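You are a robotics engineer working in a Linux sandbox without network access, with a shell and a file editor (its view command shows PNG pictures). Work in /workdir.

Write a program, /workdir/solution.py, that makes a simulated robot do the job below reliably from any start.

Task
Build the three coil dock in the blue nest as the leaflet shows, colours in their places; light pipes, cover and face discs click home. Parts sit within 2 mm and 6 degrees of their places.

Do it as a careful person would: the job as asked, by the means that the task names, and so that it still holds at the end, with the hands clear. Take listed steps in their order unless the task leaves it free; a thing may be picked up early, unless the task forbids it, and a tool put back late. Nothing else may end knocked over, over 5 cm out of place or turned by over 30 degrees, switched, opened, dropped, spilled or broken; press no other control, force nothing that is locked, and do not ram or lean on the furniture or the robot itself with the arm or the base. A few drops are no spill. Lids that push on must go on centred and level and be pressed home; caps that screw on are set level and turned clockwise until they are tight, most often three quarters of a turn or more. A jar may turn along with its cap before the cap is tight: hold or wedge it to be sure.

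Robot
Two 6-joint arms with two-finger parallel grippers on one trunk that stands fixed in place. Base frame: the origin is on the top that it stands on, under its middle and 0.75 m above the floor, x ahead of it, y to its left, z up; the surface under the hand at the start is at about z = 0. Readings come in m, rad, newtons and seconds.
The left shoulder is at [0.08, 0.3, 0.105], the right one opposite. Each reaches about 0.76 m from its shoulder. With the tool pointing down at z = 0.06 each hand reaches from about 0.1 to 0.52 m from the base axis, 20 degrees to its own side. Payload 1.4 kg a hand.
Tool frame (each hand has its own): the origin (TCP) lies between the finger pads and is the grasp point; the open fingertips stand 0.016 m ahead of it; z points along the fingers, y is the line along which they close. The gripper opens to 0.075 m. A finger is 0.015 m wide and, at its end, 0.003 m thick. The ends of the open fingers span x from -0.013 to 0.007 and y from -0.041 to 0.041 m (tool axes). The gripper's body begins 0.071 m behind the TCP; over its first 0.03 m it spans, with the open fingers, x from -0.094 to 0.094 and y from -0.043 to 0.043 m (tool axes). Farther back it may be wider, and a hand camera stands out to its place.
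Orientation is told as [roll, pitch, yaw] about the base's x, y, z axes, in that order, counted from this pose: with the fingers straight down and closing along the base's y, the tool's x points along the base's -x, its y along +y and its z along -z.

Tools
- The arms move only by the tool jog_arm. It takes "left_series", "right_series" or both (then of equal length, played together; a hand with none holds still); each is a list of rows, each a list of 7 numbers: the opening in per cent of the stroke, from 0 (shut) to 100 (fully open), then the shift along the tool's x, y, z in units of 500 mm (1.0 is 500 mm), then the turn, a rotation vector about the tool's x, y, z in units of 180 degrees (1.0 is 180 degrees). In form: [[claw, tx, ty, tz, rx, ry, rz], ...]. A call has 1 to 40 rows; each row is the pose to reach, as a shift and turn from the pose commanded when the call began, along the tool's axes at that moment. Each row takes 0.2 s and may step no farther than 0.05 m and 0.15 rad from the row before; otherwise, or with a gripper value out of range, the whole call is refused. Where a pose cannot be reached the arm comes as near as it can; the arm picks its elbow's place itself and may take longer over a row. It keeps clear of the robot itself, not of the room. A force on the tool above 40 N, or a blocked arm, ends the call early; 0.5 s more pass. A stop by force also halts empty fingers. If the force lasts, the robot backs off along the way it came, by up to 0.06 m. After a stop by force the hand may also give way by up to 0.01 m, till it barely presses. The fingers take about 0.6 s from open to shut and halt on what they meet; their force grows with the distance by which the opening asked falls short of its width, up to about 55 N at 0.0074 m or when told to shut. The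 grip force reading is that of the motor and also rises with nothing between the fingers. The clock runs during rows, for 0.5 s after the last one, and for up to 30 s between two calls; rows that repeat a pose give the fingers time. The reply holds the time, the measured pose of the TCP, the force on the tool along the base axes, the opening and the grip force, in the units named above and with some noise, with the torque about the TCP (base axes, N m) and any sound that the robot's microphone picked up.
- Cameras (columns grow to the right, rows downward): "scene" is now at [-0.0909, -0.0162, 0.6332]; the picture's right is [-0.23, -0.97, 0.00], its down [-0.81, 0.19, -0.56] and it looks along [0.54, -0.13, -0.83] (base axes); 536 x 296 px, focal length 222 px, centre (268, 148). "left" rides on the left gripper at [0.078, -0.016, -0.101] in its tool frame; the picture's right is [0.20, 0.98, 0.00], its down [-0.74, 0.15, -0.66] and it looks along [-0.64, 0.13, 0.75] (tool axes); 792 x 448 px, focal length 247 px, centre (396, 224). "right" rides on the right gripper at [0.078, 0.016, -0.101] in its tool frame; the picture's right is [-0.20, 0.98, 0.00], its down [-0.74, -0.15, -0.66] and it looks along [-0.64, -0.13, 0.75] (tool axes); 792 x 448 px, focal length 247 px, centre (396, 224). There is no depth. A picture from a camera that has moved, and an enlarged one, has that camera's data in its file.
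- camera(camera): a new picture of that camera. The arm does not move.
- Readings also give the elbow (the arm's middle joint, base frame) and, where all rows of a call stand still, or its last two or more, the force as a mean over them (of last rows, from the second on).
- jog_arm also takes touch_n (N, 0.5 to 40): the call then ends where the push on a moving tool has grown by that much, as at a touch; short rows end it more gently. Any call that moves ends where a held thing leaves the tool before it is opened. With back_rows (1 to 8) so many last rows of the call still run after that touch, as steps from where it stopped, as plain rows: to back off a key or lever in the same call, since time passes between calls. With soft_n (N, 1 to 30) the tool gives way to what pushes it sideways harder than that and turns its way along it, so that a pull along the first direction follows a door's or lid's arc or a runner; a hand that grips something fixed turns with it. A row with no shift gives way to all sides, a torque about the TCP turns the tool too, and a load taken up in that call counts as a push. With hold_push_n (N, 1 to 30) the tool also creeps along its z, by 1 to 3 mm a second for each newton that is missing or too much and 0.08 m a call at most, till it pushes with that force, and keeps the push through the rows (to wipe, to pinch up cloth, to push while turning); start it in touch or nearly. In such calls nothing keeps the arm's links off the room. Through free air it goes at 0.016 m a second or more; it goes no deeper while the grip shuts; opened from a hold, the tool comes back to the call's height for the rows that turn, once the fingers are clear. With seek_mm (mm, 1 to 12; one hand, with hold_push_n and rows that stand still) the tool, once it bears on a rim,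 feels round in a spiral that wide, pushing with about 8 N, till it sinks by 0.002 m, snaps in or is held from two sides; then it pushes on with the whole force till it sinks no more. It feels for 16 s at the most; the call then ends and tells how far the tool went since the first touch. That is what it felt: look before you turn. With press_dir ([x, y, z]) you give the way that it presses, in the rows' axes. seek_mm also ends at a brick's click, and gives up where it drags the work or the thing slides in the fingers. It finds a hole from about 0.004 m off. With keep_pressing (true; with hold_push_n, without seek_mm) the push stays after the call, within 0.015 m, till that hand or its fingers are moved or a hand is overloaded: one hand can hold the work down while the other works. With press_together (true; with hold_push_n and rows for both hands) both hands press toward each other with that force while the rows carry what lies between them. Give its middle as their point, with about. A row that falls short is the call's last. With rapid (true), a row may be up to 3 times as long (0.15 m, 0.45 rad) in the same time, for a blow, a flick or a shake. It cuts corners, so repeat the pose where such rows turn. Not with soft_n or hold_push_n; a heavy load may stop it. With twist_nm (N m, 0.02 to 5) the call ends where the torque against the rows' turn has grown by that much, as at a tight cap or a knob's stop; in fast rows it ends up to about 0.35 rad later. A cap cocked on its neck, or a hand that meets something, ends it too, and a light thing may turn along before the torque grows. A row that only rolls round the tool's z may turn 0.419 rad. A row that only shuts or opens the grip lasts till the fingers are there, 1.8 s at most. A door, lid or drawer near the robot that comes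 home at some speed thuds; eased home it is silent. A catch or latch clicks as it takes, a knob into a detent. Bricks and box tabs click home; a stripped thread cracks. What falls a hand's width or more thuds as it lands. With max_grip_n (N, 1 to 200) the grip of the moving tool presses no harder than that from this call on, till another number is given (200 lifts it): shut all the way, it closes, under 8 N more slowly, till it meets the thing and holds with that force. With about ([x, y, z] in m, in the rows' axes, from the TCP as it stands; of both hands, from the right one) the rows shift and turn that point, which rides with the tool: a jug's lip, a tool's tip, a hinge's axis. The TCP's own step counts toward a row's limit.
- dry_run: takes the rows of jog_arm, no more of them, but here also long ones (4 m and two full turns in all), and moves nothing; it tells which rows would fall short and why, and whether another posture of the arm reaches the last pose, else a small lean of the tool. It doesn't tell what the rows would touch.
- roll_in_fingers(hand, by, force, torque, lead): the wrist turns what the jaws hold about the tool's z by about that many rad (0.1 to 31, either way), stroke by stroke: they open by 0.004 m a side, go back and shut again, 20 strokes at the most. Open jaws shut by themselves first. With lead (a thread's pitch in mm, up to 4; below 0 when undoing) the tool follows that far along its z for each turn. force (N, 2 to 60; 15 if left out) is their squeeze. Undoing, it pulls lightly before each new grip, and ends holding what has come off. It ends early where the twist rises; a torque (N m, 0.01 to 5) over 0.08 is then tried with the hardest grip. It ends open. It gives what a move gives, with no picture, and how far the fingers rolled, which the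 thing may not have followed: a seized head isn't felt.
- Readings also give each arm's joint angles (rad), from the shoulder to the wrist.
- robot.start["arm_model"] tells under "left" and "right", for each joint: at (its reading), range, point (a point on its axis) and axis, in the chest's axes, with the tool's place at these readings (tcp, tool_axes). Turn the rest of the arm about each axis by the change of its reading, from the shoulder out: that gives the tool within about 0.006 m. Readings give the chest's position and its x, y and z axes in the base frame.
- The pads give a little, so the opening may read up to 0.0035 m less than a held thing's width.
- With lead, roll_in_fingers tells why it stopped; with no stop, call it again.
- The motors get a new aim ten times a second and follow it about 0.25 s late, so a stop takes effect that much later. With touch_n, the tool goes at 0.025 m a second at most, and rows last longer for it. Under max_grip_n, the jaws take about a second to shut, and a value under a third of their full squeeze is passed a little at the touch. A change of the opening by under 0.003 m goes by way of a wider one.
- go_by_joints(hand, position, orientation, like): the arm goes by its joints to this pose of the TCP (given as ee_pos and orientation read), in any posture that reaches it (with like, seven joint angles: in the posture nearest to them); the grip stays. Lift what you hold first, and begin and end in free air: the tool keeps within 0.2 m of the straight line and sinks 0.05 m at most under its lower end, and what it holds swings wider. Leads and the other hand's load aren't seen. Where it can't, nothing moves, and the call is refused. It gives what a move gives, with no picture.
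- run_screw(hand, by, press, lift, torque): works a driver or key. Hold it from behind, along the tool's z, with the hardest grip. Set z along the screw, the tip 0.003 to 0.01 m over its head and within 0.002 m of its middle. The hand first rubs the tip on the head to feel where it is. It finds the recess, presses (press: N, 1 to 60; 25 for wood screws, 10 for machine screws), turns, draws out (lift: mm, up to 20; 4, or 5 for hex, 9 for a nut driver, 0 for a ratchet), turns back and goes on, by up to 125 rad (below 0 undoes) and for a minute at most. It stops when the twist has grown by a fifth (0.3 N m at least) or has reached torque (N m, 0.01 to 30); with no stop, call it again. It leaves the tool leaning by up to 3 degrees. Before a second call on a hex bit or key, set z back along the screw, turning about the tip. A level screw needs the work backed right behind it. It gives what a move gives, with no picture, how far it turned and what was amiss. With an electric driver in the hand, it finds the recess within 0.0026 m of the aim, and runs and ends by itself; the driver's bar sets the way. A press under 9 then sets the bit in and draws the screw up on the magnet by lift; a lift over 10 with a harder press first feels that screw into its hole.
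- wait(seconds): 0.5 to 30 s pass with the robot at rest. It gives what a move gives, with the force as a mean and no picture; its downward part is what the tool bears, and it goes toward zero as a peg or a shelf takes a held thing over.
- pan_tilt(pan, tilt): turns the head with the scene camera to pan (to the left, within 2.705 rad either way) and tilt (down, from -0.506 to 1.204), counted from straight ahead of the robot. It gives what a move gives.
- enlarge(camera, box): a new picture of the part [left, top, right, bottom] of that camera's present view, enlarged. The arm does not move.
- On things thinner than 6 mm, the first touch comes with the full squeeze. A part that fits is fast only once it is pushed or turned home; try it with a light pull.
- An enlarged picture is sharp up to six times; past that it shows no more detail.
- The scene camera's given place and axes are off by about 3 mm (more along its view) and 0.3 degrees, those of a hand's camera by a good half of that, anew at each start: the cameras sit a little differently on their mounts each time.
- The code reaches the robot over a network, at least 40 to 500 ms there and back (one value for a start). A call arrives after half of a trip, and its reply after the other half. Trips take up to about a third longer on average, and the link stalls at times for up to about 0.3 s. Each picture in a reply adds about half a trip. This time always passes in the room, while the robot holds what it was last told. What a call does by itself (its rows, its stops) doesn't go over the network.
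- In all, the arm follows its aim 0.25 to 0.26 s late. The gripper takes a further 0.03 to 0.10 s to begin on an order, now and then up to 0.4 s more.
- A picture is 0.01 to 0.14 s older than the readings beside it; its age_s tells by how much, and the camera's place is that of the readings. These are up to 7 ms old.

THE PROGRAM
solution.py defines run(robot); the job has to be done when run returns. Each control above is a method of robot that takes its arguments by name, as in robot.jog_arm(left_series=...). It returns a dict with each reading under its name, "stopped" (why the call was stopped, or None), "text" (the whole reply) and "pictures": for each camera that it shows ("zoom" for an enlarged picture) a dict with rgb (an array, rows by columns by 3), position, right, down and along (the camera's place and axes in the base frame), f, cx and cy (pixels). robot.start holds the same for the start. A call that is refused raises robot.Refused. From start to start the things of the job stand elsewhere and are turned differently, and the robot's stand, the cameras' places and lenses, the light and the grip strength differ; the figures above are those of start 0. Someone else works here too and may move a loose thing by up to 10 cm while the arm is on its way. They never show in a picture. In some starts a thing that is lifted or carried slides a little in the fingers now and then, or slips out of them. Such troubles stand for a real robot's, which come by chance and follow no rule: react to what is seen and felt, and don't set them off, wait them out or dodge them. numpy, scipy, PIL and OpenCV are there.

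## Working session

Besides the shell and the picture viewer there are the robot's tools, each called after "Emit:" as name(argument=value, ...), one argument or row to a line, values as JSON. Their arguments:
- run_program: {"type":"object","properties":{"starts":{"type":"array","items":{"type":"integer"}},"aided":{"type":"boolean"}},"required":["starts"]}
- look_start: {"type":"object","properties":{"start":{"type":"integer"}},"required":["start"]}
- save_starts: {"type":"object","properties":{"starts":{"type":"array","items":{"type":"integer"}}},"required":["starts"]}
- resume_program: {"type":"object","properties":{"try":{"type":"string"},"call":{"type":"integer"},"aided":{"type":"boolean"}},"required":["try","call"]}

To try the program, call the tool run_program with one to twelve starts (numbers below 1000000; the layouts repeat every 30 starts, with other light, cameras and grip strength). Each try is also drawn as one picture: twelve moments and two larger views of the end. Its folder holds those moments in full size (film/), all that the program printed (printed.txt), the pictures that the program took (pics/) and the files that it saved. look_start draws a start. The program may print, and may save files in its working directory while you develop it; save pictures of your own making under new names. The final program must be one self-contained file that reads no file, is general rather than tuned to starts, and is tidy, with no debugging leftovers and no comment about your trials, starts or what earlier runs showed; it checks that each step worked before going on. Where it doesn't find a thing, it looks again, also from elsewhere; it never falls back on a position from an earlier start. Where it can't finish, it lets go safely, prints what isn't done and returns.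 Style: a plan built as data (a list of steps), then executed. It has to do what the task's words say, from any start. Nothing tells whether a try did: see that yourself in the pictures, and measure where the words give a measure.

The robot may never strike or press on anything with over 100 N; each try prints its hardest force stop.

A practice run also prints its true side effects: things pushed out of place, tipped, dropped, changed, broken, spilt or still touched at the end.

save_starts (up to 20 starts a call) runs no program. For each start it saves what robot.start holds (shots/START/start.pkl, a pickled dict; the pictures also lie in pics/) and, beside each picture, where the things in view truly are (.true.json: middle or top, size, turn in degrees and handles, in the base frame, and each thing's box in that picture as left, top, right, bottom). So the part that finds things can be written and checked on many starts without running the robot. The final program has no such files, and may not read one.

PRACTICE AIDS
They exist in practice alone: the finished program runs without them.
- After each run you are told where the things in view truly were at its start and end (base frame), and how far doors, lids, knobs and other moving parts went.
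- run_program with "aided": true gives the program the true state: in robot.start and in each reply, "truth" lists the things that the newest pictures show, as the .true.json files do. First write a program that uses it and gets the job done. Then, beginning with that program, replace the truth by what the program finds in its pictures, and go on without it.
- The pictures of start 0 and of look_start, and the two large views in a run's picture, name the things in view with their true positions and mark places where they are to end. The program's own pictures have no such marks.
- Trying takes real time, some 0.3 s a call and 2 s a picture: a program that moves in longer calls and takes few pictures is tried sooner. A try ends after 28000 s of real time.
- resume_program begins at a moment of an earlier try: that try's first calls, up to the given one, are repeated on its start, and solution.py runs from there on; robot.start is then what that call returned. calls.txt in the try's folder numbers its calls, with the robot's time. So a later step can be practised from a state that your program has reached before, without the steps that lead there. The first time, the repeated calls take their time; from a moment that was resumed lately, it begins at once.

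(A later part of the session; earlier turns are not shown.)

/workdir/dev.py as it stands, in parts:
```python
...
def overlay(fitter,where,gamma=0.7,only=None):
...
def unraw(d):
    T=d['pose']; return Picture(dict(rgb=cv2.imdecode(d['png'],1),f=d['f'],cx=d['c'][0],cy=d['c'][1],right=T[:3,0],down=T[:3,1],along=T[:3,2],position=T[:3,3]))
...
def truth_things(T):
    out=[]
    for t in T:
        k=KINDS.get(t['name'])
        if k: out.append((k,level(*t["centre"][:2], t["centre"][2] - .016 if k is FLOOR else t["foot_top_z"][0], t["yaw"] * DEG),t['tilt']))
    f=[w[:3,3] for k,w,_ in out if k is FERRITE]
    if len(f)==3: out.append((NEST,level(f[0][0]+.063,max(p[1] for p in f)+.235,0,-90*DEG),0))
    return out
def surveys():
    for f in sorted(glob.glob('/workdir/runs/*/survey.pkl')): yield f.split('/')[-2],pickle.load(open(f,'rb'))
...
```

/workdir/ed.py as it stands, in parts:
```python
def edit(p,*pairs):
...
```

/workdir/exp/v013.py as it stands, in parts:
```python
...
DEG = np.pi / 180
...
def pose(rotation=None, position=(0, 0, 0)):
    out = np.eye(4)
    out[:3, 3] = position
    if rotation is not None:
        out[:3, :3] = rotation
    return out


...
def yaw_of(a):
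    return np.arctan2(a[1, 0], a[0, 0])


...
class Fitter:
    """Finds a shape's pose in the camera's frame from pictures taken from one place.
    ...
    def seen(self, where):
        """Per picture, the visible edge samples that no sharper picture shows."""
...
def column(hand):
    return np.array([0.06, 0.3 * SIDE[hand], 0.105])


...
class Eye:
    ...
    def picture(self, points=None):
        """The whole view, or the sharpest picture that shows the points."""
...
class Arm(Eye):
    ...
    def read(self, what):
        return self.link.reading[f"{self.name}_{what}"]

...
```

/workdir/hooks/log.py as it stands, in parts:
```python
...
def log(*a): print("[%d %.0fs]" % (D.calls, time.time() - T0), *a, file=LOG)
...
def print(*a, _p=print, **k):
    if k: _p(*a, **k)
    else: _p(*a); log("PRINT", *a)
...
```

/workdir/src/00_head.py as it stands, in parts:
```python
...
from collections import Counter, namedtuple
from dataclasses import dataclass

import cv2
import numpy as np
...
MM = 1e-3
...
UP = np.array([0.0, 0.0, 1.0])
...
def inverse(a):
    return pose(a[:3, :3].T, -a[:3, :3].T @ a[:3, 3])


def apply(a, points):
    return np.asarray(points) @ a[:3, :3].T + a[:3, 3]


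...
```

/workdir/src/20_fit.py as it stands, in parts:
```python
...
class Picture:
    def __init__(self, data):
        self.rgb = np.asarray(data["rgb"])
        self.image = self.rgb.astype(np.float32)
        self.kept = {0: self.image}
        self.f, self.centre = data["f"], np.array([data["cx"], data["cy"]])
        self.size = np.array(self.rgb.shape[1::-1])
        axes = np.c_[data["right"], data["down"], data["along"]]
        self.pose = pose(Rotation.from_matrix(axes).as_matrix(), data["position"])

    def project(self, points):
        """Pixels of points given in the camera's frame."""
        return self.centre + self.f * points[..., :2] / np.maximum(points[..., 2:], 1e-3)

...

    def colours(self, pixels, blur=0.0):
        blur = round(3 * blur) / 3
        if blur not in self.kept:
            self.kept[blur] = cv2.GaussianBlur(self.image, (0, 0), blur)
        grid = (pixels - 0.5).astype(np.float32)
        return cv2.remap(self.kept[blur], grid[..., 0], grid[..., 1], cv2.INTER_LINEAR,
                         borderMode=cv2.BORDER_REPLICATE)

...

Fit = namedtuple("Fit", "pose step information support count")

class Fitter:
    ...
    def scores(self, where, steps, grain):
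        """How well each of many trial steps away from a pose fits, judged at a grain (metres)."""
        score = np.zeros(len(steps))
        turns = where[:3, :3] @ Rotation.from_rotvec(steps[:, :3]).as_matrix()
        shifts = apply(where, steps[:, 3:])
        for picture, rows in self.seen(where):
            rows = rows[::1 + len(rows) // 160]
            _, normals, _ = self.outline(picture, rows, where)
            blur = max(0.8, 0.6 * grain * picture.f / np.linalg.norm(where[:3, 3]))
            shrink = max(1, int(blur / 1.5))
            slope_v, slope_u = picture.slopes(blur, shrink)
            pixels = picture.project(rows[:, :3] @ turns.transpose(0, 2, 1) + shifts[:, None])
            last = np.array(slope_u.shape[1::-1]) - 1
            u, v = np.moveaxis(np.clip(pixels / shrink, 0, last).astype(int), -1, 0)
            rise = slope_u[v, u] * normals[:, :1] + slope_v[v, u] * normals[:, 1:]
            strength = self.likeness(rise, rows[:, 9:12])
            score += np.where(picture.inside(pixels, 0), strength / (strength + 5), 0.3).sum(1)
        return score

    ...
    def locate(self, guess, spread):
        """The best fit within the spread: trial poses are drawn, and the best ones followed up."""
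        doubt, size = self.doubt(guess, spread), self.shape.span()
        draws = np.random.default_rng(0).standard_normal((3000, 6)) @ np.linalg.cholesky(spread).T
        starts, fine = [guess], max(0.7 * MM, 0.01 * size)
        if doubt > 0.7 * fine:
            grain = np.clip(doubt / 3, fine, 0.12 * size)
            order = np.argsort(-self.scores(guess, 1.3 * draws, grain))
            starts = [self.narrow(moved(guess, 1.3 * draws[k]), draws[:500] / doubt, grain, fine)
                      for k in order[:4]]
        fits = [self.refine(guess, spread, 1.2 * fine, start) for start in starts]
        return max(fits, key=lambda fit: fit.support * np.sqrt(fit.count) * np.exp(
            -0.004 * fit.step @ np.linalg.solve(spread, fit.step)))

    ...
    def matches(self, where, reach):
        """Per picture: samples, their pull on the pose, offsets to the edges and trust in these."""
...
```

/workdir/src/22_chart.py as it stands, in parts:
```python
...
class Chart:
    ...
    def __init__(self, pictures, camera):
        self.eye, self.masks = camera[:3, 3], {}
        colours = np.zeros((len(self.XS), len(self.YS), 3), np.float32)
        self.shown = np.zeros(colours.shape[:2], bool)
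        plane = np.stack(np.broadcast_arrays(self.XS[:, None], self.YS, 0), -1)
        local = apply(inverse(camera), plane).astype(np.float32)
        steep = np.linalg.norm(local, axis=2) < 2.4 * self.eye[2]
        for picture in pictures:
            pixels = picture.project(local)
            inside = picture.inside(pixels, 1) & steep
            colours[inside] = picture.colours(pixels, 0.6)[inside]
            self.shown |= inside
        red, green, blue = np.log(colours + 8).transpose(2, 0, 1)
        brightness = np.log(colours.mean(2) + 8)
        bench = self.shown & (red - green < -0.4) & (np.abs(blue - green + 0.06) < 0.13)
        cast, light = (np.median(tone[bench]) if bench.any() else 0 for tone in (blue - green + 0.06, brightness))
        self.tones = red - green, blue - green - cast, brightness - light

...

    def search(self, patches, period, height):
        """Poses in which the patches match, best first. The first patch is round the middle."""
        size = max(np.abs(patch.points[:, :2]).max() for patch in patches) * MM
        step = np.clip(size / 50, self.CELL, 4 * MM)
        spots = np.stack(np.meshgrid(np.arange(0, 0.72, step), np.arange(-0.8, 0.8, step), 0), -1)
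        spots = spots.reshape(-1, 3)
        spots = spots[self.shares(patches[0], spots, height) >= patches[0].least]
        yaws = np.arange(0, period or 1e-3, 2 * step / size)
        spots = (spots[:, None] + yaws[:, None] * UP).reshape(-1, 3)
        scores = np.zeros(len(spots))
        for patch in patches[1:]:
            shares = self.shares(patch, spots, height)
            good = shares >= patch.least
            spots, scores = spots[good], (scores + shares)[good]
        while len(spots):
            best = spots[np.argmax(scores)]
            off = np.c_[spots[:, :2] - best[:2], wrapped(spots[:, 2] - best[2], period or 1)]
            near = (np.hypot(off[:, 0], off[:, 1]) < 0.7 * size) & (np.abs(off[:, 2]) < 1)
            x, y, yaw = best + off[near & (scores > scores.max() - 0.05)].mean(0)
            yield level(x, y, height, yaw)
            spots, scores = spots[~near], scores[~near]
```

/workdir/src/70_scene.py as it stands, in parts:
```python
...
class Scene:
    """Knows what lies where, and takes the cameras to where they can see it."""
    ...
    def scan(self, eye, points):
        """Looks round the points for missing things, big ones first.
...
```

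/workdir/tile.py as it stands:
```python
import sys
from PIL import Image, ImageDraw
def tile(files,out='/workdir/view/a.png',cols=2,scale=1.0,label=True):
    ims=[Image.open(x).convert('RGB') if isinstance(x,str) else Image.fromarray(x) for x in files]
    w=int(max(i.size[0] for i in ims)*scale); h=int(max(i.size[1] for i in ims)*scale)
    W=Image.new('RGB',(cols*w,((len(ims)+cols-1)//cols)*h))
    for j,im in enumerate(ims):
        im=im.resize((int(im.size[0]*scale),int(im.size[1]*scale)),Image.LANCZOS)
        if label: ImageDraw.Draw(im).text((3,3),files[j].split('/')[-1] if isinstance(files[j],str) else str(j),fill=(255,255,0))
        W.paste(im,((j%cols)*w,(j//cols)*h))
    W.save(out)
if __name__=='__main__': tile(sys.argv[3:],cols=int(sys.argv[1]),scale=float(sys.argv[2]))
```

```bash
cd /workdir && cat src/80_work.py; cat hooks/log.py; cat build.sh
```

```text
# ---------------------------------------------------------------- the work

ATTEMPTS = 6
PUSHED = spread_of(1 * DEG, 6 * DEG, 8 * MM, 2 * MM)
SEATED = spread_of(0.7 * DEG, 0.7 * DEG, 0.4 * MM, 0.7 * MM)
UNSEATED = spread_of(6 * DEG, 3 * DEG, 2 * MM, 4 * MM)
SLID = np.diag(np.square([1 * DEG, 7 * DEG, 3 * DEG, 3 * MM, 0.5 * MM, 3 * MM]))


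def misfit(kind, seat, place):
    """How far a part is from its seat at its worst end: sideways, and in height."""
    step = step_between(twin(seat, place, kind.period), place)
    length, width = np.array(kind.size[:2]) * MM
    return (np.linalg.norm(step[3:5]) + abs(step[2]) * length,
            abs(step[5]) + np.hypot(step[0] * width, step[1] * length))


class Builder(Scene):
    """Carries out the steps of the plan."""

    # ---- taking and leaving a part

    def see_held(self, arm, pictures=None):
        """Finds out how the part lies in the fingers; it may have slid."""
        thing = arm.held
        carry = carry_steps(thing.pose)
        doubt = carry @ SLID @ carry.T
        if not (pictures and self.sight(arm, pictures, thing, doubt)
                or self.look(arm, thing, 4 * MM, doubt) or self.look(arm, thing, 12 * MM, 5 * doubt)):
            raise Trouble(f"the {thing.kind.name} is not seen in the fingers")

    def approach(self, carry):
        """Brings the open hand over a part and looks. Tells whether it lies as the plan had it."""
        arm, thing, kind = carry.arm, carry.thing, carry.thing.kind
        self.find_bearings(arm)
        arm.opening = min(STROKE, carry.grip.width * MM + 2 * SPARE + 0.02)
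        height = hover_of(thing, carry.grip)
        tool = above(carry.source, height) @ carry.grasp
        self.go(arm, tool)
        if not self.look(arm, thing, 15 * MM, PUSHED, least=0.7):
            self.lose(thing)
            raise Trouble(f"the {kind.name} is not where it was seen")
        off = step_between(carry.source, twin(thing.pose, carry.source, kind.period))
        return np.abs(off[:3]).max() < 4 * DEG and np.abs(off[3:]).max() < 12 * MM

    def take(self, carry):
        arm, grip, thing, kind = carry.arm, carry.grip, carry.thing, carry.thing.kind
        hover, opening = hover_of(thing, grip), min(STROKE, grip.width * MM + 2 * SPARE)

        def tool_at(height):
            return above(twin(thing.pose, carry.source, kind.period), height) @ carry.grasp

        arm.opening = opening
        for height, margin in ((hover - 17 * MM, 5 * MM), (1.5 * MM if grip.push else 0, 3 * MM)):
            arm.line(tool_at(height), 5 * MM)
            if not self.look(arm, thing, margin):
                self.lose(thing)
                raise Trouble(f"the {kind.name} has moved")
        for tolerance in (1 * MM, 1.5 * MM, 1.5 * MM):
            if np.linalg.norm((arm.tool - tool_at(0))[:3, 3]) > tolerance and not grip.push:
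                arm.line(tool_at(0))
        if grip.push:
            arm.line(tool_at(0), free=False, push=grip.push)
        if (arm.tool - tool_at(0))[2, 3] > 2.5 * MM:
            raise Trouble(f"the fingers do not get down beside the {kind.name}")
        arm.set_opening(0, max_grip_n=kind.squeeze)
        if not arm.closed_on(grip):
            arm.set_opening(opening)
            self.belief.loosen(thing, PUSHED / 4)
            raise Trouble(f"the fingers did not close on the {kind.name}")
        self.attach(arm, thing, grip)
        arm.rise(hover)
        self.see_held(arm)

    def attach(self, arm, thing, grip):
        """The part now rides with the tool, centred and squared by the fingers."""
        terms = [(thing, np.eye(6)), (arm, arm.pull(thing.pose))]
        held = inverse(arm.tool) @ thing.pose
        middle = (grip.x * MM, 0, (max(grip.tips, 0) + grip.top) / 2 * MM)
        held[1, 3] -= apply(held, middle)[1]
        thing.pose, thing.holder, arm.held, arm.grip, self.link.snapped = held, arm, thing, grip, False
        self.belief.renew(thing, spread_of(1 * DEG, 1.5 * DEG, 0.6 * MM, 0.4 * MM), terms)

    def let_go(self, arm):
        """Opens the fingers a little and lifts them over the part."""
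        thing, place = arm.held, arm.held.place
        self.belief.renew(thing, spread_of(1 * DEG, 1 * DEG, 1 * MM, 1 * MM),
                          [(thing, np.eye(6)), (arm, -arm.pull(place))])
        thing.pose, thing.holder, arm.held = place, None, None
        arm.set_opening(arm.grip.width * MM + 8 * MM)
        arm.rise(hover_of(thing, arm.grip) - 6 * MM)

    def set_down(self, arm, tool):
        """Stands the part on the bench, about where it would be with the tool in that pose."""
        thing, height = arm.held, 20 * MM

        def tool_at(rise):
            place = tool @ thing.pose
            return level(*place[:2, 3], rise, yaw_of(place)) @ inverse(thing.pose)

        self.go(arm, tool_at(height))
        self.see_held(arm)
        arm.line(tool_at(0), 3 * MM, free=False, push=4)
        self.let_go(arm)

    def set_aside(self, arm):
        """Stands the part on a free spot of the bench that the arm can reach as it holds it."""
        thing, grasp = arm.held, inverse(arm.held.pose)
        for spot in self.free_spots(thing.kind, thing.place[:3, 3]):
            frames = [spot @ level(0, 0, 0, yaw) for yaw in np.arange(0, WHOLE, thing.kind.period or 15 * DEG)]
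            costs = [self.room.stance_cost(arm, thing, above(frame, max(0, 1 - arm.grip.tips) * MM), arm.grip,
                                           grasp, 25 * MM) for frame in frames]
            if min(costs) < 4:
                return self.set_down(arm, frames[np.argmin(costs)] @ grasp)
        raise Trouble(f"there is no room to put the {thing.kind.name} down")

    # ---- bringing a part to its seat

    def seat_of(self, step):
        return self.dock.pose @ level(step.x * MM, 0, (NEST_TOP + step.z) * MM)

    def clearance(self, step):
        """How high over its seat a part is clear of its guides and of the dock."""
        over_all = self.dock.shape.bounds[1, 2] - (NEST_TOP + step.z) * MM
        return max(step.kind.entry * MM, over_all if step.kind.size[0] > 100 else 0)

    def relay(self, thing, target, rise):
        """A carry to a spot on the bench from which a part can be brought on to the target."""
        options, tried = [], []
        for spot in self.free_spots(thing.kind, 0.6 * target[:3, 3] + 0.4 * thing.pose[:3, 3]):
            if any(np.abs(step_between(spot, other) / np.repeat([0.4, 0.06], 3)).max() < 1 for other in tried):
                continue
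            tried.append(spot)
            first = self.room.carry(thing, thing.pose, spot, 25 * MM)
            onward = first and self.room.carry(thing, spot, target, rise)
            if onward:
                options.append((first.cost + onward.cost, first))
            if len(options) > 2 or len(tried) > 40:
                break
        return min(options, key=lambda option: option[0])[1] if options else None

    def fetch(self, step):
        """Takes up a part for the step, by way of the bench if no arm can do the whole way."""
        kind, target = step.kind, above(self.seat_of(step), step.kind.drop * MM)
        rise = self.clearance(step) + 14 * MM
        if self.missing()[kind]:
            self.survey()
        things = [thing for thing in self.all_of(kind) if self.on_dock(thing.pose)] or self.all_of(kind)
        for _ in range(5):
            direct = list(filter(None, (self.room.carry(thing, thing.pose, target, rise) for thing in things)))
            carry = (min(direct, key=lambda carry: carry.cost) if direct else
                     next(filter(None, (self.relay(thing, target, rise) for thing in things)), None))
            if carry is None:
                raise Trouble(f"no {kind.name} is found that an arm can bring")
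            things = [carry.thing]
            if self.approach(carry):
                self.take(carry)
                if direct:
                    return carry
                self.set_down(carry.arm, carry.target @ carry.grasp)
        raise Trouble(f"the {kind.name} does not lie still")

    # ---- seating a part

    def see_dock(self, arm):
        """One picture of the dock, and of the part in the hand, to learn where the dock is."""
        length = np.linspace(-0.155, 0.155, 32)
        points = apply(self.dock.pose, [(x, y, 0.015) for x in length for y in (-0.045, 0.045)])
        local = apply(inverse(arm.camera), points)
        shown = (local[:, 2] > 0.05) & (np.abs(local[:, :2]) < local[:, 2:] * (0.95, 0.55)).all(1)
        hidden = arm.held and arm.held.kind.size[0] > 100
        for _ in range(2):
            pictures = [arm.picture(None if hidden else np.vstack([points[shown], arm.tool[:3, 3]]))]
            if self.sight(arm, pictures, self.dock):
                return pictures
        raise Trouble("the dock is not seen clearly")

    def insert(self, step, carry):
        """Lines the part up over its seat and lowers it in. Tells whether it went all the way."""
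        arm, thing, kind = carry.arm, carry.thing, step.kind
        clear, drop = self.clearance(step), kind.drop * MM

        def seat():
            return twin(self.seat_of(step), carry.target @ carry.grasp @ thing.pose, kind.period)

        def tool_at(height):
            return above(seat(), height) @ inverse(thing.pose)

        def look():
            self.see_held(arm, self.see_dock(arm))
            return misfit(kind, seat(), thing.place)

        if thing.place[2, 3] > seat()[2, 3] + clear + 8 * MM or not self.on_dock(thing.place):
            if kind is COVER:
                self.peep(arm, tool_at(clear + 14 * MM))
            self.go(arm, tool_at(clear + 14 * MM))
            look()
        arm.line(tool_at(clear + 4 * MM), 4 * MM)
        for turn_of in range(5):
            if look()[0] < 0.6 * MM + 0.002 * kind.size[0] * MM and (turn_of or clear <= kind.entry * MM):
                break
            arm.line(tool_at((kind.entry + 3) * MM), 4 * MM)
        depth = max(drop, (kind.entry - 5) * MM)
        arm.line(tool_at(depth), 2 * MM, free=False)
        if depth > drop + 3 * MM and look()[1] > depth + 2.5 * MM:
            return False
        arm.line(tool_at(drop), 3 * MM, free=False, push=0 if drop else 3)
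        if kind.spots:
            for push in (8, 15):
                if not self.link.snapped:
                    arm.line(tool_at(0), free=False, push=push)
            arm.line(tool_at(0), free=False)
        return self.link.snapped or look()[1] < drop + (4 if kind.spots else 2.2) * MM

    def peep(self, arm, tool):
        """Stops beside the dock on the way in, while the part in the hand does not yet hide it."""
        for side in sorted((-1, 1), key=lambda side: side * tool[:3, 1] @ self.dock.pose[:3, 1] * SIDE[arm.name]):
            beside = shifted(tool, side * 0.06 * self.dock.pose[:3, 1])
            if self.room.reach(arm, beside) is not None:
                self.go(arm, beside)
                self.see_dock(arm)
                return

    def press_home(self, arm, step, thing):
        """Presses on a part with the shut fingers until it snaps in."""
        kind = thing.kind
        arm.rise(10 * MM)
        for push, x in itertools.product((15, 28), kind.spots):
            grip = Grip(0, kind.size[2], kind.size[2] + 0.5, x)
            grasps = (grasp_pose(grip, yaw, pitch) for pitch in PITCHES[:7] for yaw in np.arange(0, WHOLE, 30 * DEG))
            costs = [(self.room.stance_cost(arm, thing, self.seat_of(step), grip, grasp, 25 * MM)
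                      + 5 * grasp[2, 0] ** 2, grasp) for grasp in grasps]
            cost, grasp = min(costs, key=lambda pair: pair[0])
            if self.link.snapped or cost == np.inf:
                continue
            arm.opening = 0
            self.go(arm, above(self.seat_of(step), 15 * MM) @ grasp)
            self.see_dock(arm)
            arm.line(above(self.seat_of(step), 4 * MM) @ grasp, 4 * MM)
            arm.line(self.seat_of(step) @ grasp, 2 * MM, free=False, push=push)
            arm.opening = 0
            arm.rise(25 * MM)
        arm.set_opening(0.04)

    def check(self, arm, step, thing, least=0.55):
        """Makes sure by eye that the part lies in its seat. Gives how high it stands."""
        kind = thing.kind
        thing.pose = twin(self.seat_of(step), thing.pose, kind.period)
        self.belief.renew(thing, SEATED, [(self.dock, carry_steps(inverse(self.dock.pose) @ thing.pose))])
        self.see_dock(arm)
        if not self.look(arm, thing, 5 * MM, UNSEATED, least):
            self.lose(thing)
            raise Trouble(f"the {kind.name} is not seen in its place")
        aside, high = misfit(kind, self.seat_of(step), thing.pose)
        if not self.link.snapped and (aside > 2 * MM or high > (6 if kind.spots else 3) * MM):
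            raise Trouble(f"the {kind.name} does not sit right")
        return high

    def review(self, step):
        """After trouble at the dock: an arm and the part, if a fresh look finds it in its seat after all."""
        kind, seat = step.kind, self.seat_of(step)
        things = [thing for thing in self.all_of(kind) if misfit(kind, seat, thing.pose)[0] < 0.02]
        lost = any(k is kind and np.linalg.norm(point - seat[:3, 3]) < 0.08 for _, k, point in self.hints)
        if not (things or lost) or not (arm := self.watch(seat[:3, 3])):
            return None
        if not things:
            things = [Thing(kind, seat)]
            self.things += things
        try:
            self.check(arm, step, things[0], FAIR)
        except Trouble:
            return None
        return arm, things[0]

    def place(self, step):
        carry = self.fetch(step)
        if not any(self.insert(step, carry) for _ in range(4)):
            raise Trouble(f"the {step.kind.name} does not go in")
        self.let_go(carry.arm)
        self.check(carry.arm, step, carry.thing)
        return carry.arm, carry.thing

    def fit(self, step):
        """Does one step of the plan. The part then counts as a piece of the dock."""
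        kind = step.kind
        arm, thing = self.review(step) or self.place(step)
        if kind.spots and not self.link.snapped:
            self.press_home(arm, step, thing)
            if self.check(arm, step, thing) > 1.2 * MM and not self.link.snapped:
                raise Trouble(f"the {kind.name} has not clicked home")
        self.forget(thing)
        self.wanted[kind] -= 1
        self.link.snapped = False
        self.dock.shape.add(thing.shape, step.x, NEST_TOP + step.z, edges=kind is not SINK)
        arm.rise(max(0, self.dock.shape.bounds[1, 2] + 0.025 - arm.tool[2, 3]))

    # ---- going through the plan

    def recover(self):
        """After some trouble, gets both hands clear and empty."""
        for arm in self.arms:
            if arm.held and not (arm.set_opening(0) and arm.closed_on(arm.grip)):
                self.lose(arm.held)
            if arm.tool[2, 3] < 0.12:
                self.room.spurned.append(arm.tool)
                arm.rise(30 * MM)
            if arm.held:
                self.set_aside(arm)

    def persist(self, job, *arguments):
        """Does a job, beginning it again after any trouble."""
        for attempt in range(ATTEMPTS):
            try:
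                if attempt:
                    self.recover()
                return job(*arguments)
            except Trouble as trouble:
                print(f"Trouble: {trouble}.")
        raise Trouble(f"gave up after {ATTEMPTS} attempts")

    def prepare(self):
        for arm in self.arms:
            if not arm.calibrated and not arm.calibrate():
                raise Trouble(f"the {arm.name} hand's camera does not see its fingers")
        self.survey()
        self.dock.shape = nest_shape()

    def withdraw(self):
        self.recover()
        for arm in self.arms:
            self.park(arm)


def run(robot):
    builder, done = Builder(robot), 0
    try:
        builder.persist(builder.prepare)
        for step in PLAN:
            builder.persist(builder.fit, step)
            done += 1
    except Trouble as trouble:
        print(f"Stopped: {trouble}.")
    try:
        builder.persist(builder.withdraw)
    except Trouble:
        print("The hands could not be withdrawn.")
    left = ", ".join(step.kind.name for step in PLAN[done:])
    print(f"Not fitted: {left}." if left else "The dock is built.")


# ======================= development hooks (not part of the final program)
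import pickle, time, os, traceback, json
np.set_printoptions(precision=2, suppress=True, linewidth=220)
LOG = open("log.txt", "w", buffering=1); os.makedirs("ov", exist_ok=True); T0 = time.time()
class D: calls = 0; n = 0; B = None; last_truth = []; fits = []; scans = 0
def log(*a): print("[%d %.0fs]" % (D.calls, time.time() - T0), *a, file=LOG)
def fmt(s): return "r(%.1f %.1f %.1f) t(%.1f %.1f %.1f)" % (*(s[:3] / DEG), *(s[3:] / MM))
def raw(p): return dict(png=cv2.imencode(".jpg", p.rgb, [cv2.IMWRITE_JPEG_QUALITY, 97])[1], f=p.f, c=p.centre, pose=p.pose)
def wrap(cls):
    def deco(f):
        old = getattr(cls, f.__name__); setattr(cls, f.__name__, lambda *a, **k: f(old, *a, **k))
    return deco
def print(*a, _p=print, **k):
    if k: _p(*a, **k)
    else: _p(*a); log("PRINT", *a)
@wrap(Link)
def call(old, self, control, **k):
    r = old(self, control, **k); D.calls += 1
    if D.calls > 1000: raise SystemError("too long")
    if "truth" in r and r["truth"]: D.last_truth = r["truth"]["things"] if isinstance(r["truth"], dict) else r["truth"]
    extra = [l for l in r["text"].split("\n") if not l.startswith(("time_s", "left_", "right_", "chest", "head pan", "left joints", "right joints", "taken")) and "times; it has" not in l and l.strip()]
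    if extra or r.get("stopped"): log("  !!", control, r.get("stopped"), extra)
    return r
def overlay(fitter, where):
    seen = list(fitter.seen(where)); p, rows = max(seen, key=lambda s: len(s[1])) if seen else (fitter.pictures[0], np.zeros((0, 12)))
    im = (255 * (p.rgb / 255.) ** .7).astype("uint8").copy()
    for u, v in p.project(apply(where, rows[:, :3])):
        cv2.circle(im, (int((u - .5) * 16), int((v - .5) * 16)), 14, (255, 0, 0), -1, cv2.LINE_AA, 4)
    return im, p
@wrap(Fitter)
def locate(old, self, guess, spread):
    f = old(self, guess, spread); D.fits.append((self, guess, spread, f)); return f
@wrap(Scene)
def sight(old, self, eye, pictures, thing, *a, **k):
    D.fits = []; D.B = self; t = time.process_time(); r = old(self, eye, pictures, thing, *a, **k); D.n += 1
    F, g, sp, f = D.fits[-1] if r is None or r is D.fits[-1][3] else D.fits[0]
    log("  see#%d" % D.n, eye.name, thing.kind.name, "HELD" if thing.holder else "", "OK" if r else "FAIL", " ".join("%.2f" % x[3].support for x in D.fits), "n=%d" % f.count, fmt(f.step), "cpu %.1f" % (time.process_time() - t))
    im, p = overlay(F, f.pose); D.fits = []
    cv2.imwrite("ov/%03d.jpg" % D.n, im[..., ::-1], [cv2.IMWRITE_JPEG_QUALITY, 85])
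    plain = lambda x: tuple(plain(y) for y in x) if isinstance(x, tuple) else [plain(y) for y in x] if isinstance(x, list) else x
    pickle.dump(dict(kind=thing.kind.name, held=bool(thing.holder), pics=[raw(p)], guess=g, spread=sp, pose=f.pose, support=f.support, eye=eye.name, camera=eye.camera,
                     blinds=[(s.rows if isinstance(s, Balls) else plain(s.solids), w) for s, w in F.blinds], tool=inverse(eye.mount) if eye is not self.head else None), open("ov/%03d.pkl" % D.n, "wb"))
    return r
@wrap(Scene)
def try_out(old, self, eye, pictures, kind, where):
    m = old(self, eye, pictures, kind, where); D.fits = []
    if m > .55: log("  try", eye.name, kind.name, np.round(where[:2, 3], 3), "yaw %.0f" % (yaw_of(where) / DEG), "%.2f" % m)
    return m
@wrap(Eye)
def tiles(old, self, points):
    r = old(self, points); D.scans += 1; pickle.dump(dict(eye=self.name, camera=self.camera, pics=[raw(p) for p in r]), open("scan%d.pkl" % D.scans, "wb")); log("SCAN", D.scans, self.name, len(r)); return r
@wrap(Scene)
def survey(old, self):
    old(self); log("SURVEYED missing", [k.name for k in self.missing().elements()])
    D.vain = getattr(D, "vain", 0) + bool(self.missing())
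    if D.vain > 1 or (self.missing() and self.astray): raise SystemError("search in vain")
    if D.scans < 12: log("  things", [(t.kind.name[:7], *np.round(t.pose[:2, 3], 2).tolist()) for t in self.things])
@wrap(Arm)
def follow(old, self, path, push=0.0, free=True, **k):
    before = self.motors; r = old(self, path, push, free, **k)
    goal = forward(self.name, path[-1]); e = self.tool[:3, 3] - goal[:3, 3]
    F = r.get(self.name + "_mean force", r[self.name + "_ft_force"])
    log("  move", self.name, "n=%d" % len(path), "push %g" % push if push else "", "at", np.round(self.tool[:3, 3] / MM, 1), "err", np.round(e / MM, 1), "dq", np.round((self.joints - path[-1]) * 1e3).astype(int), "F", np.round(F, 0), "w %.1f" % (self.read("gripper_width") / MM))
    return r
@wrap(Arm)
def set_opening(old, self, o, **k):
    r = old(self, o, **k); log("  grip", self.name, "%.1f -> %.1f" % (o / MM, self.read("gripper_width") / MM), "N", self.read("finger_force")); return r
@wrap(Builder)
def approach(old, self, c):
    t = c.source @ c.grasp; u = c.target @ c.grasp
    log("TAKE", c.thing.kind.name, c.thing.pose[:3, 3].round(3).tolist(), "tilt %.0f" % (angle_between(c.source[:3, 2], UP) / DEG), "to", c.target[:3, 3].round(3).tolist(), c.arm.name, "cost %.1f" % c.cost, "pitch %.0f" % (np.arcsin(-c.grasp[2, 0]) / DEG), "yaw %.0f -> %.0f" % (yaw_of(t @ pose(TOOL_DOWN)) / DEG, yaw_of(u @ pose(TOOL_DOWN)) / DEG))
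    return old(self, c)
@wrap(Builder)
def insert(old, self, step, c):
    r = old(self, step, c); log("INSERT", step.kind.name, r, "snap" if self.link.snapped and step.kind.spots else "", fmt(step_between(twin(self.seat_of(step), c.thing.place, step.kind.period), c.thing.place))); return r
@wrap(Builder)
def check(old, self, arm, step, thing, *a):
    try: return old(self, arm, step, thing, *a)
    finally: log("CHECK", thing.kind.name, fmt(step_between(twin(self.seat_of(step), thing.pose, thing.kind.period), thing.pose)))
@wrap(Builder)
def press_home(old, self, *a): log("PRESS"); return old(self, *a)
@wrap(Builder)
def set_down(old, self, *a): log("SETDOWN"); return old(self, *a)
_run = run
def run(robot):
    try: _run(robot)
    except Exception: log(traceback.format_exc()); print("CRASH")
    log("END cpu %.0f" % time.process_time())
#!/bin/bash
# build.sh [hook ...]  -> solution.py
cd /workdir; cat src/*.py > solution.py; for h in "$@"; do cat hooks/$h.py >> solution.py; done; python -m py_compile solution.py && wc -l solution.py
```

```bash
cd /workdir && cat /tmp/s2.py; cat dev.py; cat sum.py; cat ov.py; cat ed.py
```

```text
exec(open('/workdir/dev.py').read())
class R:
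    class Refused(Exception): pass
import resource
for name,S in surveys():
    if len(sys.argv)>1 and name[-2:] not in sys.argv[1:]: continue
    R.start=pickle.load(open('/workdir/shots/%d/start.pkl'%(int(name[-2:])%30),'rb')); B=Scene(R); B.link.reading=S['reading']; T=truth_things(S['truth']); t0=time.time()
    def match(k,w): return [i for i,(kk,ww,_) in enumerate(T) if kk is k and np.linalg.norm(ww[:2,3]-w[:2,3])<.025 and (not k.period or abs(wrapped(yaw_of(ww)-yaw_of(w),k.period))<.4)]
    for v in S['views']:
        pics=[unraw(t) for t in v['tiles']]; B.head.told=pics[0].pose; B.belief.loosen(B.head, spread_of(0.1 * DEG, 0.1 * DEG, 0.5 * MM, 0.5 * MM)); B.head.tiles=lambda p:pics; B.blinds=lambda e:[]; B.scan(B.head,None)
    E=[np.linalg.norm(t.pose[:2,3]-T[m[0]][1][:2,3])/MM for t in B.things for m in [match(t.kind,t.pose)] if m]
    print(name[-2:],'%.0fs'%(time.time()-t0),'miss',[k.name for k in B.missing().elements()],'unk',[(t.kind.name,t.pose[:2,3].round(2).tolist()) for t in B.things if not match(t.kind,t.pose) and t.kind is not LEAFLET and any(k is t.kind for k,_,_ in T)],'err %.1f %.1f'%(np.median(E),max(E)),
      'hints',[(round(float(m),2),k.name,p[:2].round(2).tolist()) for m,k,p in B.hints if B.missing()[k]])
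print('peak MB',resource.getrusage(resource.RUSAGE_SELF).ru_maxrss/1024)
import glob,pickle,sys,time
for _f in sorted(glob.glob('/workdir/src/*.py')): exec(compile(open(_f).read(),_f,'exec'))
sys.path.insert(0,'/workdir')
from tile import tile
np.set_printoptions(precision=3,suppress=True,linewidth=200)
def overlay(fitter,where,gamma=0.7,only=None):
    out=[]
    seen={id(p):r for p,r in fitter.seen(where)}
    for p in fitter.pictures:
        if only is not None and not only(p): continue
        im=(255*(p.rgb/255.)**gamma).astype('uint8').copy()
        if id(p) in seen:
            for u,v in p.project(apply(where,seen[id(p)][:,:3])):
                cv2.circle(im,(int((u-.5)*16),int((v-.5)*16)),14,(255,0,0),-1,cv2.LINE_AA,4)
        out.append(im)
    return out
def rectify(pics,where,x0,x1,y0,y1,z,ppm=5,gamma=0.7):
    X,Y=np.meshgrid(np.arange(x0,x1,1/ppm),np.arange(y1,y0,-1/ppm)); P=apply(where,np.stack([X,Y,X*0+z],-1)*MM)
    out=np.zeros(X.shape+(3,))
    for p in sorted(pics,key=lambda p:p.f):
        px=p.project(P); m=p.inside(px,1); out[m]=p.colours(px)[m]
    out=(255*(out/255)**gamma).astype('uint8')
    for x in range(int(np.ceil(x0/10))*10,int(x1),10):
        u=int((x-x0)*ppm); cv2.line(out,(u,0),(u,6),(255,255,0)); 
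        if x%20==0: cv2.putText(out,str(x),(u-10,18),0,0.35,(255,255,0))
    for y in range(int(np.ceil(y0/10))*10,int(y1),10):
        v=int((y1-y)*ppm); cv2.line(out,(0,v),(6,v),(255,255,0)); cv2.putText(out,str(y),(8,v+4),0,0.35,(255,255,0))
    return out
def shape_fit(make,params,views,free,reach=(1.0,0.6,0.4,0.3,0.2,0.2,0.2),sig=2.0):
    """views: list of [pictures, where, blinds]; joint fit of poses and shape params"""
    params=dict(params); p0=dict(params); n=len(free)
    for w in reach:
        A=np.eye(n)/sig**2; b=np.array([(p0[k]-params[k])/sig**2 for k in free]); keep=[]
        for v in views:
            pics,where,bl=v; sh=make(**params); F=Fitter(pics,sh,bl); eye=inverse(where)[:3,3]
            def allrows(s):
                s.hides=lambda pts,e,grow=0:np.zeros(len(pts),bool); s.edges=[e*np.r_[np.ones(12),0] for e in s.edges]; return s.samples(eye)
            base=allrows(make(**params)); D=[]
            for k in free:
                r=allrows(make(**{**params,k:params[k]+1e-6})); 
                if len(r)!=len(base): r=allrows(make(**{**params,k:params[k]-1e-6})); D.append((base[:,:3]-r[:,:3])/1e-6)
                else: D.append((r[:,:3]-base[:,:3])/1e-6)
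            D=np.array(D); index={tuple(r):i for i,r in enumerate(base)}
            Hh=np.zeros((6+n,6+n)); g=np.zeros(6+n)
            for pic,rows,pull,miss,trust,sigma in F.matches(where,w*MM):
                i=[index[tuple(r)] for r in rows]
                J=np.c_[pull,np.einsum('knj,nj->nk',D[:,i],pull[:,3:])]; wt=trust/(sigma+.5)**2
                Hh+=(J*wt[:,None]).T@J; g+=J.T@(wt*miss)
            Hp=Hh[:6,:6]+np.linalg.inv(spread_of(.03,.03,.005,.005)); K=np.linalg.solve(Hp,np.c_[Hh[:6,6:],g[:6]])
            A+=Hh[6:,6:]-Hh[6:,:6]@K[:,:n]; b+=g[6:]-Hh[6:,:6]@K[:,n]; keep.append(K)
        d=np.linalg.solve(A,b)
        for k,x in zip(free,d): params[k]+=x
        for v,K in zip(views,keep): v[1]=moved(v[1],K[:,n]-K[:,:n]@d)
    sd=np.sqrt(np.diag(np.linalg.inv(A)))
    print(' '.join('%s=%.2f(%.2f)'%(k,params[k],s) for k,s in zip(free,sd)))
    return params
def pics_of(s): return [Picture(s['full'])]+[Picture(z) for z in s['zoom']]
def unraw(d):
    T=d['pose']; return Picture(dict(rgb=cv2.imdecode(d['png'],1),f=d['f'],cx=d['c'][0],cy=d['c'][1],right=T[:3,0],down=T[:3,1],along=T[:3,2],position=T[:3,3]))
def save(im,name='a'): cv2.imwrite('/workdir/view/%s.png'%name,np.clip(im,0,255).astype('uint8')[...,::-1])
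KINDS = {"dock floor": FLOOR, "green circuit board": BOARD, "small fan": FAN, "light pipe": PIPE, "finned heat sink": SINK, "ferrite disc": FERRITE, "blue rimmed coil": COILS[0], "yellow rimmed coil": COILS[1], "red rimmed coil": COILS[2], "white dock cover": COVER, "black face disc": FACES[0], "grey face disc": FACES[1], "pink face disc": FACES[2]}
def truth_things(T):
    out=[]
    for t in T:
        k=KINDS.get(t['name'])
        if k: out.append((k,level(*t["centre"][:2], t["centre"][2] - .016 if k is FLOOR else t["foot_top_z"][0], t["yaw"] * DEG),t['tilt']))
    f=[w[:3,3] for k,w,_ in out if k is FERRITE]
    if len(f)==3: out.append((NEST,level(f[0][0]+.063,max(p[1] for p in f)+.235,0,-90*DEG),0))
    return out
def surveys():
    for f in sorted(glob.glob('/workdir/runs/*/survey.pkl')): yield f.split('/')[-2],pickle.load(open(f,'rb'))
def sightings(pattern='011*',kind=None):
    for f in sorted(glob.glob('/workdir/runs/%s/ov/*.pkl'%pattern)):
        d=pickle.load(open(f,'rb'))
        if kind and not d['kind'].endswith(kind): continue
        d['name']=f.split('/')[-3].replace('_start','_')+':'+f[-7:-4]; d['pictures']=[unraw(p) for p in d['pics']]; B=[]
        for b in d['blinds']:
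            s=Shape()
            if isinstance(b[0],np.ndarray): s=Balls(b[0])
            else: s.solids=[Hull(h,[]) for h in b[0]]+[Drum(x[:2],*x[2:]) for x in b[1]] if len(b)==3 else [Hull(x[0],[Drum(*h) for h in x[1]]) if len(x)==2 else Drum(*x) for x in b[0]]
            B.append((s,b[-1]))
        d['blinds']=B; yield d
import sys,glob,re
# sum.py run [starts]: troubles and oddities per try
for f in sorted(glob.glob('/workdir/runs/%s_start*/log.txt'%sys.argv[1]),key=lambda f:int(f.split('start')[1].split('/')[0])):
    s=f.split('start')[1].split('/')[0]
    if len(sys.argv)>2 and s not in sys.argv[2:]: continue
    print('==',s); last=''
    for l in open(f):
        l=re.sub(r'^\[(\d+) \d+s\] *',r'\1 ',l.strip())
        if ' TAKE ' in l: last=l
        if re.search(r"PRINT|PRESS|SETDOWN|INSERT .* False|SURVEYED missing \['|Error|END",l) or ('!!' in l and "['heard: snap']" not in l): print('  ',l[:150])
import sys
from tile import tile
# ov.py cols scale run:n ...
F=[]
for a in sys.argv[3:]:
    r,ns=a.split(':'); r=r.replace('_','_start')
    F+=['/workdir/runs/%s/ov/%03d.jpg'%(r,int(n)) for n in ns.split(',')]
tile(F,cols=int(sys.argv[1]),scale=float(sys.argv[2]))
def edit(p,*pairs):
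    p='/workdir/'+p; s=open(p).read()
    for a,b in pairs:
        if isinstance(a,tuple):
            i=s.index(a[0]); j=s.index(a[1],i) if a[1] else len(s); s=s[:i]+b+s[j:]
        else:
            assert a in s,(p,a)
            s=s.replace(a,b)
    open(p,'w').write(s)
```

```bash
cd /workdir && python sum.py 014 93 99 103 2>&1 | cut -c1-220 | head -90; for s in 91 94 100; do tail -n 2 runs/014_start$s/log.txt | cut -c1-200; done
```

```text
== 93
   168 SURVEYED missing ['grey face disc']
   238 SETDOWN
   628 SETDOWN
   789 PRINT The dock is built.
   789 END cpu 143
== 99
   190 PRINT Trouble: the light pipe is not where it was seen.
   335 PRINT Trouble: the left arm has no free way.
   336 PRINT Trouble: the left arm has no free way.
   337 PRINT Trouble: the left arm has no free way.
   337 PRINT Trouble: the left arm has no free way.
   337 PRINT Trouble: the left arm has no free way.
   337 PRINT Trouble: the left arm has no free way.
   337 PRINT Stopped: gave up after 6 attempts.
   338 PRINT Not fitted: light pipe, heat sink, heat sink, heat sink, ferrite, ferrite, ferrite, blue coil, yellow coil, red coil, cover, black face disc
   338 END cpu 136
== 103
   485 PRINT Trouble: the fingers did not close on the black face disc.
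   568 !! jog_arm None ['heard: pop']
   573 PRESS
   578 !! jog_arm None ['heard: snap, pop']
   591 PRINT The dock is built.
   591 END cpu 125
[20 605s]   try scene grey face disc [0.47 0.28] yaw 0 0.95
[20 605s]   try scene grey face disc [0.23 0.39] yaw 0 0.82
[20 98s]   try scene board [0.34 0.55] yaw -90 0.92
[20 226s]   try scene board [0.33 0.55] yaw 89 0.83
[20 615s]   see#7 scene ferrite  OK 0.96 n=66 r(0.5 0.6 0.0) t(3.6 -2.5 -1.4) cpu 0.1
[20 616s]   see#8 scene pink face disc  OK 0.95 n=56 r(-0.1 0.2 0.0) t(2.9 1.4 -1.8) cpu 0.1
```

```bash
cd /workdir && cat > /tmp/mem.py <<'E'
exec(open('/workdir/dev.py').read())
import tracemalloc, resource
class R:
    class Refused(Exception): pass
def w(cls,name):
    old=getattr(cls,name)
    def f(*a,**k):
        tracemalloc.reset_peak(); b=tracemalloc.get_traced_memory()[0]; r=old(*a,**k)
        if name=='search': r=list(itertools.islice(r,30))
        c,p=tracemalloc.get_traced_memory(); P[name]=max(P.get(name,(0,)),(round((p-b)/1e6),round(c/1e6),round((c-b)/1e6))); return r
    setattr(cls,name,f)
P={}
w(Chart,'__init__'); w(Chart,'search'); w(Fitter,'scores'); w(Fitter,'refine'); w(Scene,'fitter')
for name,S in surveys():
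    if name[-2:] not in sys.argv[1:]: continue
    R.start=pickle.load(open('/workdir/shots/%d/start.pkl'%(int(name[-2:])%30),'rb')); B=Scene(R); B.link.reading=S['reading']
    tracemalloc.start()
    for v in S['views']:
        pics=[unraw(t) for t in v['tiles']]; B.head.told=pics[0].pose; B.head.tiles=lambda p:pics; B.blinds=lambda e:[]; B.scan(B.head,None)
        print(len(pics),pics[0].rgb.shape,[len(p.kept) for p in pics],P, tracemalloc.get_traced_memory()[0]/1e6)
print('peak MB',resource.getrusage(resource.RUSAGE_SELF).ru_maxrss/1024)
E
python /tmp/mem.py 31 34
```

```text
16 (296, 536, 3) [2, 2, 2, 2, 6, 8, 8, 2, 11, 13, 10, 7, 8, 10, 8, 5] {'__init__': (94, 77, 39), 'search': (261, 272, 1), 'fitter': (0, 388, 0), 'scores': (57, 280, 8), 'refine': (14, 203, 13)} 371.702258
16 (296, 536, 3) [2, 2, 5, 5, 2, 2, 5, 2, 2, 2, 2, 2, 2, 2, 2, 2] {'__init__': (94, 77, 39), 'search': (261, 272, 1), 'fitter': (0, 388, 0), 'scores': (61, 62, 23), 'refine': (18, 79, 17)} 103.235185
16 (296, 536, 3) [2, 2, 2, 2, 7, 11, 7, 2, 9, 12, 8, 7, 2, 5, 6, 2] {'__init__': (94, 97, 39), 'search': (311, 243, 1), 'fitter': (0, 388, 0), 'scores': (77, 121, 23), 'refine': (18, 79, 17)} 338.497042
16 (296, 536, 3) [2, 2, 5, 5, 2, 2, 5, 2, 2, 2, 2, 2, 2, 2, 2, 2] {'__init__': (94, 97, 39), 'search': (311, 243, 1), 'fitter': (0, 388, 0), 'scores': (78, 82, 23), 'refine': (18, 99, 17)} 123.34444
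peak MB 643.73828125
```

```bash
cd /workdir && python - <<'E'
from ed import edit
edit('src/00_head.py',("from dataclasses import dataclass\n","from dataclasses import dataclass\nfrom functools import lru_cache\n"))
edit('src/20_fit.py',
("""        self.image = self.rgb.astype(np.float32)
        self.kept = {0: self.image}
""",""),
(("    def colours(self, pixels","Fit = namedtuple"),'''    @lru_cache(8)
    def blurred(self, blur):
        image = self.rgb.astype(np.float32)
        return cv2.GaussianBlur(image, (0, 0), blur) if blur else image

    def colours(self, pixels, blur=0.0):
        grid = (pixels - 0.5).astype(np.float32)
        return cv2.remap(self.blurred(round(3 * blur) / 3), grid[..., 0], grid[..., 1], cv2.INTER_LINEAR,
                         borderMode=cv2.BORDER_REPLICATE)

    @lru_cache(6)
    def slopes(self, blur, shrink):
        """Colour gradients down and across a shrunk and blurred copy, evened out for brightness."""
        small = cv2.resize(self.rgb.astype(np.float32), None, fx=1 / shrink, fy=1 / shrink,
                           interpolation=cv2.INTER_AREA)
        smooth = cv2.GaussianBlur(small, (0, 0), blur / shrink)
        gain = 100 * max(1.0, 0.8 * blur) / shrink / (60 + smooth.mean(2, keepdims=True))
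        return [slope * gain for slope in np.gradient(smooth, axis=(0, 1))]


'''),
("""        turns = where[:3, :3] @ Rotation.from_rotvec(steps[:, :3]).as_matrix()
        shifts = apply(where, steps[:, 3:])
""","""        turns = where[:3, :3] @ Rotation.from_rotvec(steps[:, :3]).as_matrix()
        shifts = apply(where, steps[:, 3:])
"""),
("""            blur = max(0.8, 0.6 * grain * picture.f / np.linalg.norm(where[:3, 3]))
""","""            blur = max(0.8, 0.6 * grain * picture.f / np.linalg.norm(where[:3, 3]))
            blur = float(np.exp(np.round(4 * np.log(blur)) / 4))
"""),
("""            order = np.argsort(-self.scores(guess, 1.3 * draws, grain))
""","""            order = np.argsort(-np.hstack([self.scores(guess, 1.3 * some, grain) for some in np.split(draws, 3)]))
"""))
edit('src/22_chart.py',
("""        plane = np.stack(np.broadcast_arrays(self.XS[:, None], self.YS, 0), -1)
        local = apply(inverse(camera), plane).astype(np.float32)
""","""        across, along, _, origin = inverse(camera)[:3].T
        local = np.float32(self.XS[:, None, None] * across + origin) + np.float32(self.YS[:, None] * along)
"""),
("400000","100000"),
(("    def search(self, patches","        while len(spots)"),'''    def matches(self, patches, spots, height):
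        """The spots at which all the patches match, with a score as a fourth column."""
        scores = np.zeros(len(spots))
        for patch in patches:
            shares = self.shares(patch, spots, height)
            good = shares >= patch.least
            spots, scores = spots[good], (scores + shares)[good]
        return np.c_[spots, scores]

    def search(self, patches, period, height):
        """Poses in which the patches match, best first. The first patch is round the middle."""
        size = max(np.abs(patch.points[:, :2]).max() for patch in patches) * MM
        step = np.clip(size / 50, self.CELL, 4 * MM)
        grid = np.stack(np.meshgrid(np.arange(0, 0.72, step), np.arange(-0.8, 0.8, step), 0), -1)
        middles = self.matches(patches[:1], grid.reshape(-1, 3), height)[:, :3]
        found = np.vstack([self.matches(patches[1:], middles + yaw * UP, height)
                           for yaw in np.arange(0, period or 1e-3, 2 * step / size)])
        spots, scores = found[:, :3], found[:, 3]
'''))
edit('src/20_fit.py',("        self.f, self.centre = data[\"f\"], np.array([data[\"cx\"], data[\"cy\"]])\n","        self.f, self.centre = data[\"f\"], np.array([data[\"cx\"], data[\"cy\"]])\n"),
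("        return self.centre + self.f * points[..., :2] / np.maximum(points[..., 2:], 1e-3)","        return self.centre.astype(points.dtype) + self.f * points[..., :2] / np.maximum(points[..., 2:], 1e-3)"))
E
sed -i 's/\[len(p.kept) for p in pics\],//' /tmp/mem.py; python /tmp/mem.py 31 34; python /tmp/s2.py
```

```text
16 (296, 536, 3) {'__init__': (58, 32, 24), 'search': (34, 63, 1), 'fitter': (0, 63, 0), 'scores': (24, 48, 8), 'refine': (5, 59, 0)} 46.181565
16 (296, 536, 3) {'__init__': (58, 32, 24), 'search': (34, 63, 1), 'fitter': (0, 63, 0), 'scores': (24, 48, 8), 'refine': (5, 59, 0)} 47.611441
16 (296, 536, 3) {'__init__': (58, 32, 24), 'search': (34, 72, 1), 'fitter': (0, 72, 0), 'scores': (24, 48, 8), 'refine': (5, 69, 0)} 55.828772
16 (296, 536, 3) {'__init__': (58, 32, 24), 'search': (34, 72, 1), 'fitter': (0, 72, 0), 'scores': (24, 48, 8), 'refine': (5, 69, 0)} 57.259594
peak MB 222.3203125
14 22s miss [] unk [] err 2.5 5.1 hints []
20 20s miss [] unk [] err 3.9 5.9 hints []
25 21s miss ['pink face disc'] unk [] err 2.6 4.9 hints [(0.78, 'pink face disc', [0.51, -0.64])]
30 18s miss [] unk [] err 2.1 4.8 hints []
31 20s miss [] unk [] err 1.5 4.8 hints []
32 22s miss ['cover'] unk [] err 2.0 6.5 hints [(0.72, 'cover', [0.48, 0.41]), (0.69, 'cover', [0.49, 0.56])]
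34 18s miss [] unk [] err 3.7 7.0 hints []
35 21s miss [] unk [] err 3.1 5.8 hints []
36 21s miss ['cover'] unk [] err 2.9 4.5 hints [(0.63, 'cover', [0.46, 0.5])]
37 18s miss [] unk [('cover', [0.44, 0.52])] err 3.9 12.9 hints []
38 22s miss [] unk [] err 2.5 4.8 hints []
39 22s miss ['light pipe'] unk [] err 1.0 4.2 hints [(0.79, 'light pipe', [0.36, 0.45]), (0.78, 'light pipe', [0.33, 0.08]), (0.72, 'light pipe', [0.2, 0.45]), (0.71, 'light pipe', [0.26, 0.38]), (0.7, 'light pipe', [0.33, 0.37]), (0.66, 'light pipe', [0.36, 0.63]), (0.74, 'light pipe', [0.33, -0.18]), (0.71, 'light pipe', [0.33, 0.08]), (0.64, 'light pipe', [0.26, 0.37])]
40 20s miss ['fan'] unk [] err 1.6 3.4 hints []
41 21s miss [] unk [] err 2.0 5.2 hints []
peak MB 247.35546875
```

```bash
cd /workdir && cat > /tmp/s3.py <<'E'
exec(open('/workdir/dev.py').read())
class R:
    class Refused(Exception): pass
old=Scene.try_out
def t(self,eye,pics,kind,where):
    m=old(self,eye,pics,kind,where)
    if kind.name==sys.argv[2]: print(kind.name,where[:2,3].round(3),round(yaw_of(where)/DEG),round(m,2))
    return m
Scene.try_out=t
for name,S in surveys():
    if name[-2:] != sys.argv[1]: continue
    R.start=pickle.load(open('/workdir/shots/%d/start.pkl'%(int(name[-2:])%30),'rb')); B=Scene(R); B.link.reading=S['reading']; T=truth_things(S['truth'])
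    print([(w[:3,3],round(yaw_of(w)/DEG)) for k,w,_ in T if k.name==sys.argv[2]])
    out=[]
    for v in S['views']:
        pics=[unraw(t) for t in v['tiles']]; B.head.told=pics[0].pose; B.head.tiles=lambda p:pics; B.blinds=lambda e:[]; B.scan(B.head,None)
        for th in B.things:
            if th.kind.name==sys.argv[2] and not out:
                print('got',th.pose[:3,3],yaw_of(th.pose)/DEG)
                F=Fitter(pics,th.shape); w=inverse(B.head.camera)@th.pose; ids={id(p) for p,_ in F.seen(w)}
                out=overlay(F,w,only=lambda p:id(p) in ids)
    tile(out,cols=2,scale=1)
E
python /tmp/s3.py 37 cover; cat tile.py
```

```text
[(array([0.447, 0.554, 0.   ]), 97)]
cover [0.44  0.551] -88 0.81
cover [ 0.219 -0.076] 92 0.4
cover [0.441 0.515] 96 0.9
got [ 0.444  0.52  -0.   ] 97.15280412234793
import sys
from PIL import Image, ImageDraw
def tile(files,out='/workdir/view/a.png',cols=2,scale=1.0,label=True):
    ims=[Image.open(x).convert('RGB') if isinstance(x,str) else Image.fromarray(x) for x in files]
    w=int(max(i.size[0] for i in ims)*scale); h=int(max(i.size[1] for i in ims)*scale)
    W=Image.new('RGB',(cols*w,((len(ims)+cols-1)//cols)*h))
    for j,im in enumerate(ims):
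        im=im.resize((int(im.size[0]*scale),int(im.size[1]*scale)),Image.LANCZOS)
        if label: ImageDraw.Draw(im).text((3,3),files[j].split('/')[-1] if isinstance(files[j],str) else str(j),fill=(255,255,0))
        W.paste(im,((j%cols)*w,(j//cols)*h))
    W.save(out)
if __name__=='__main__': tile(sys.argv[3:],cols=int(sys.argv[1]),scale=float(sys.argv[2]))
```

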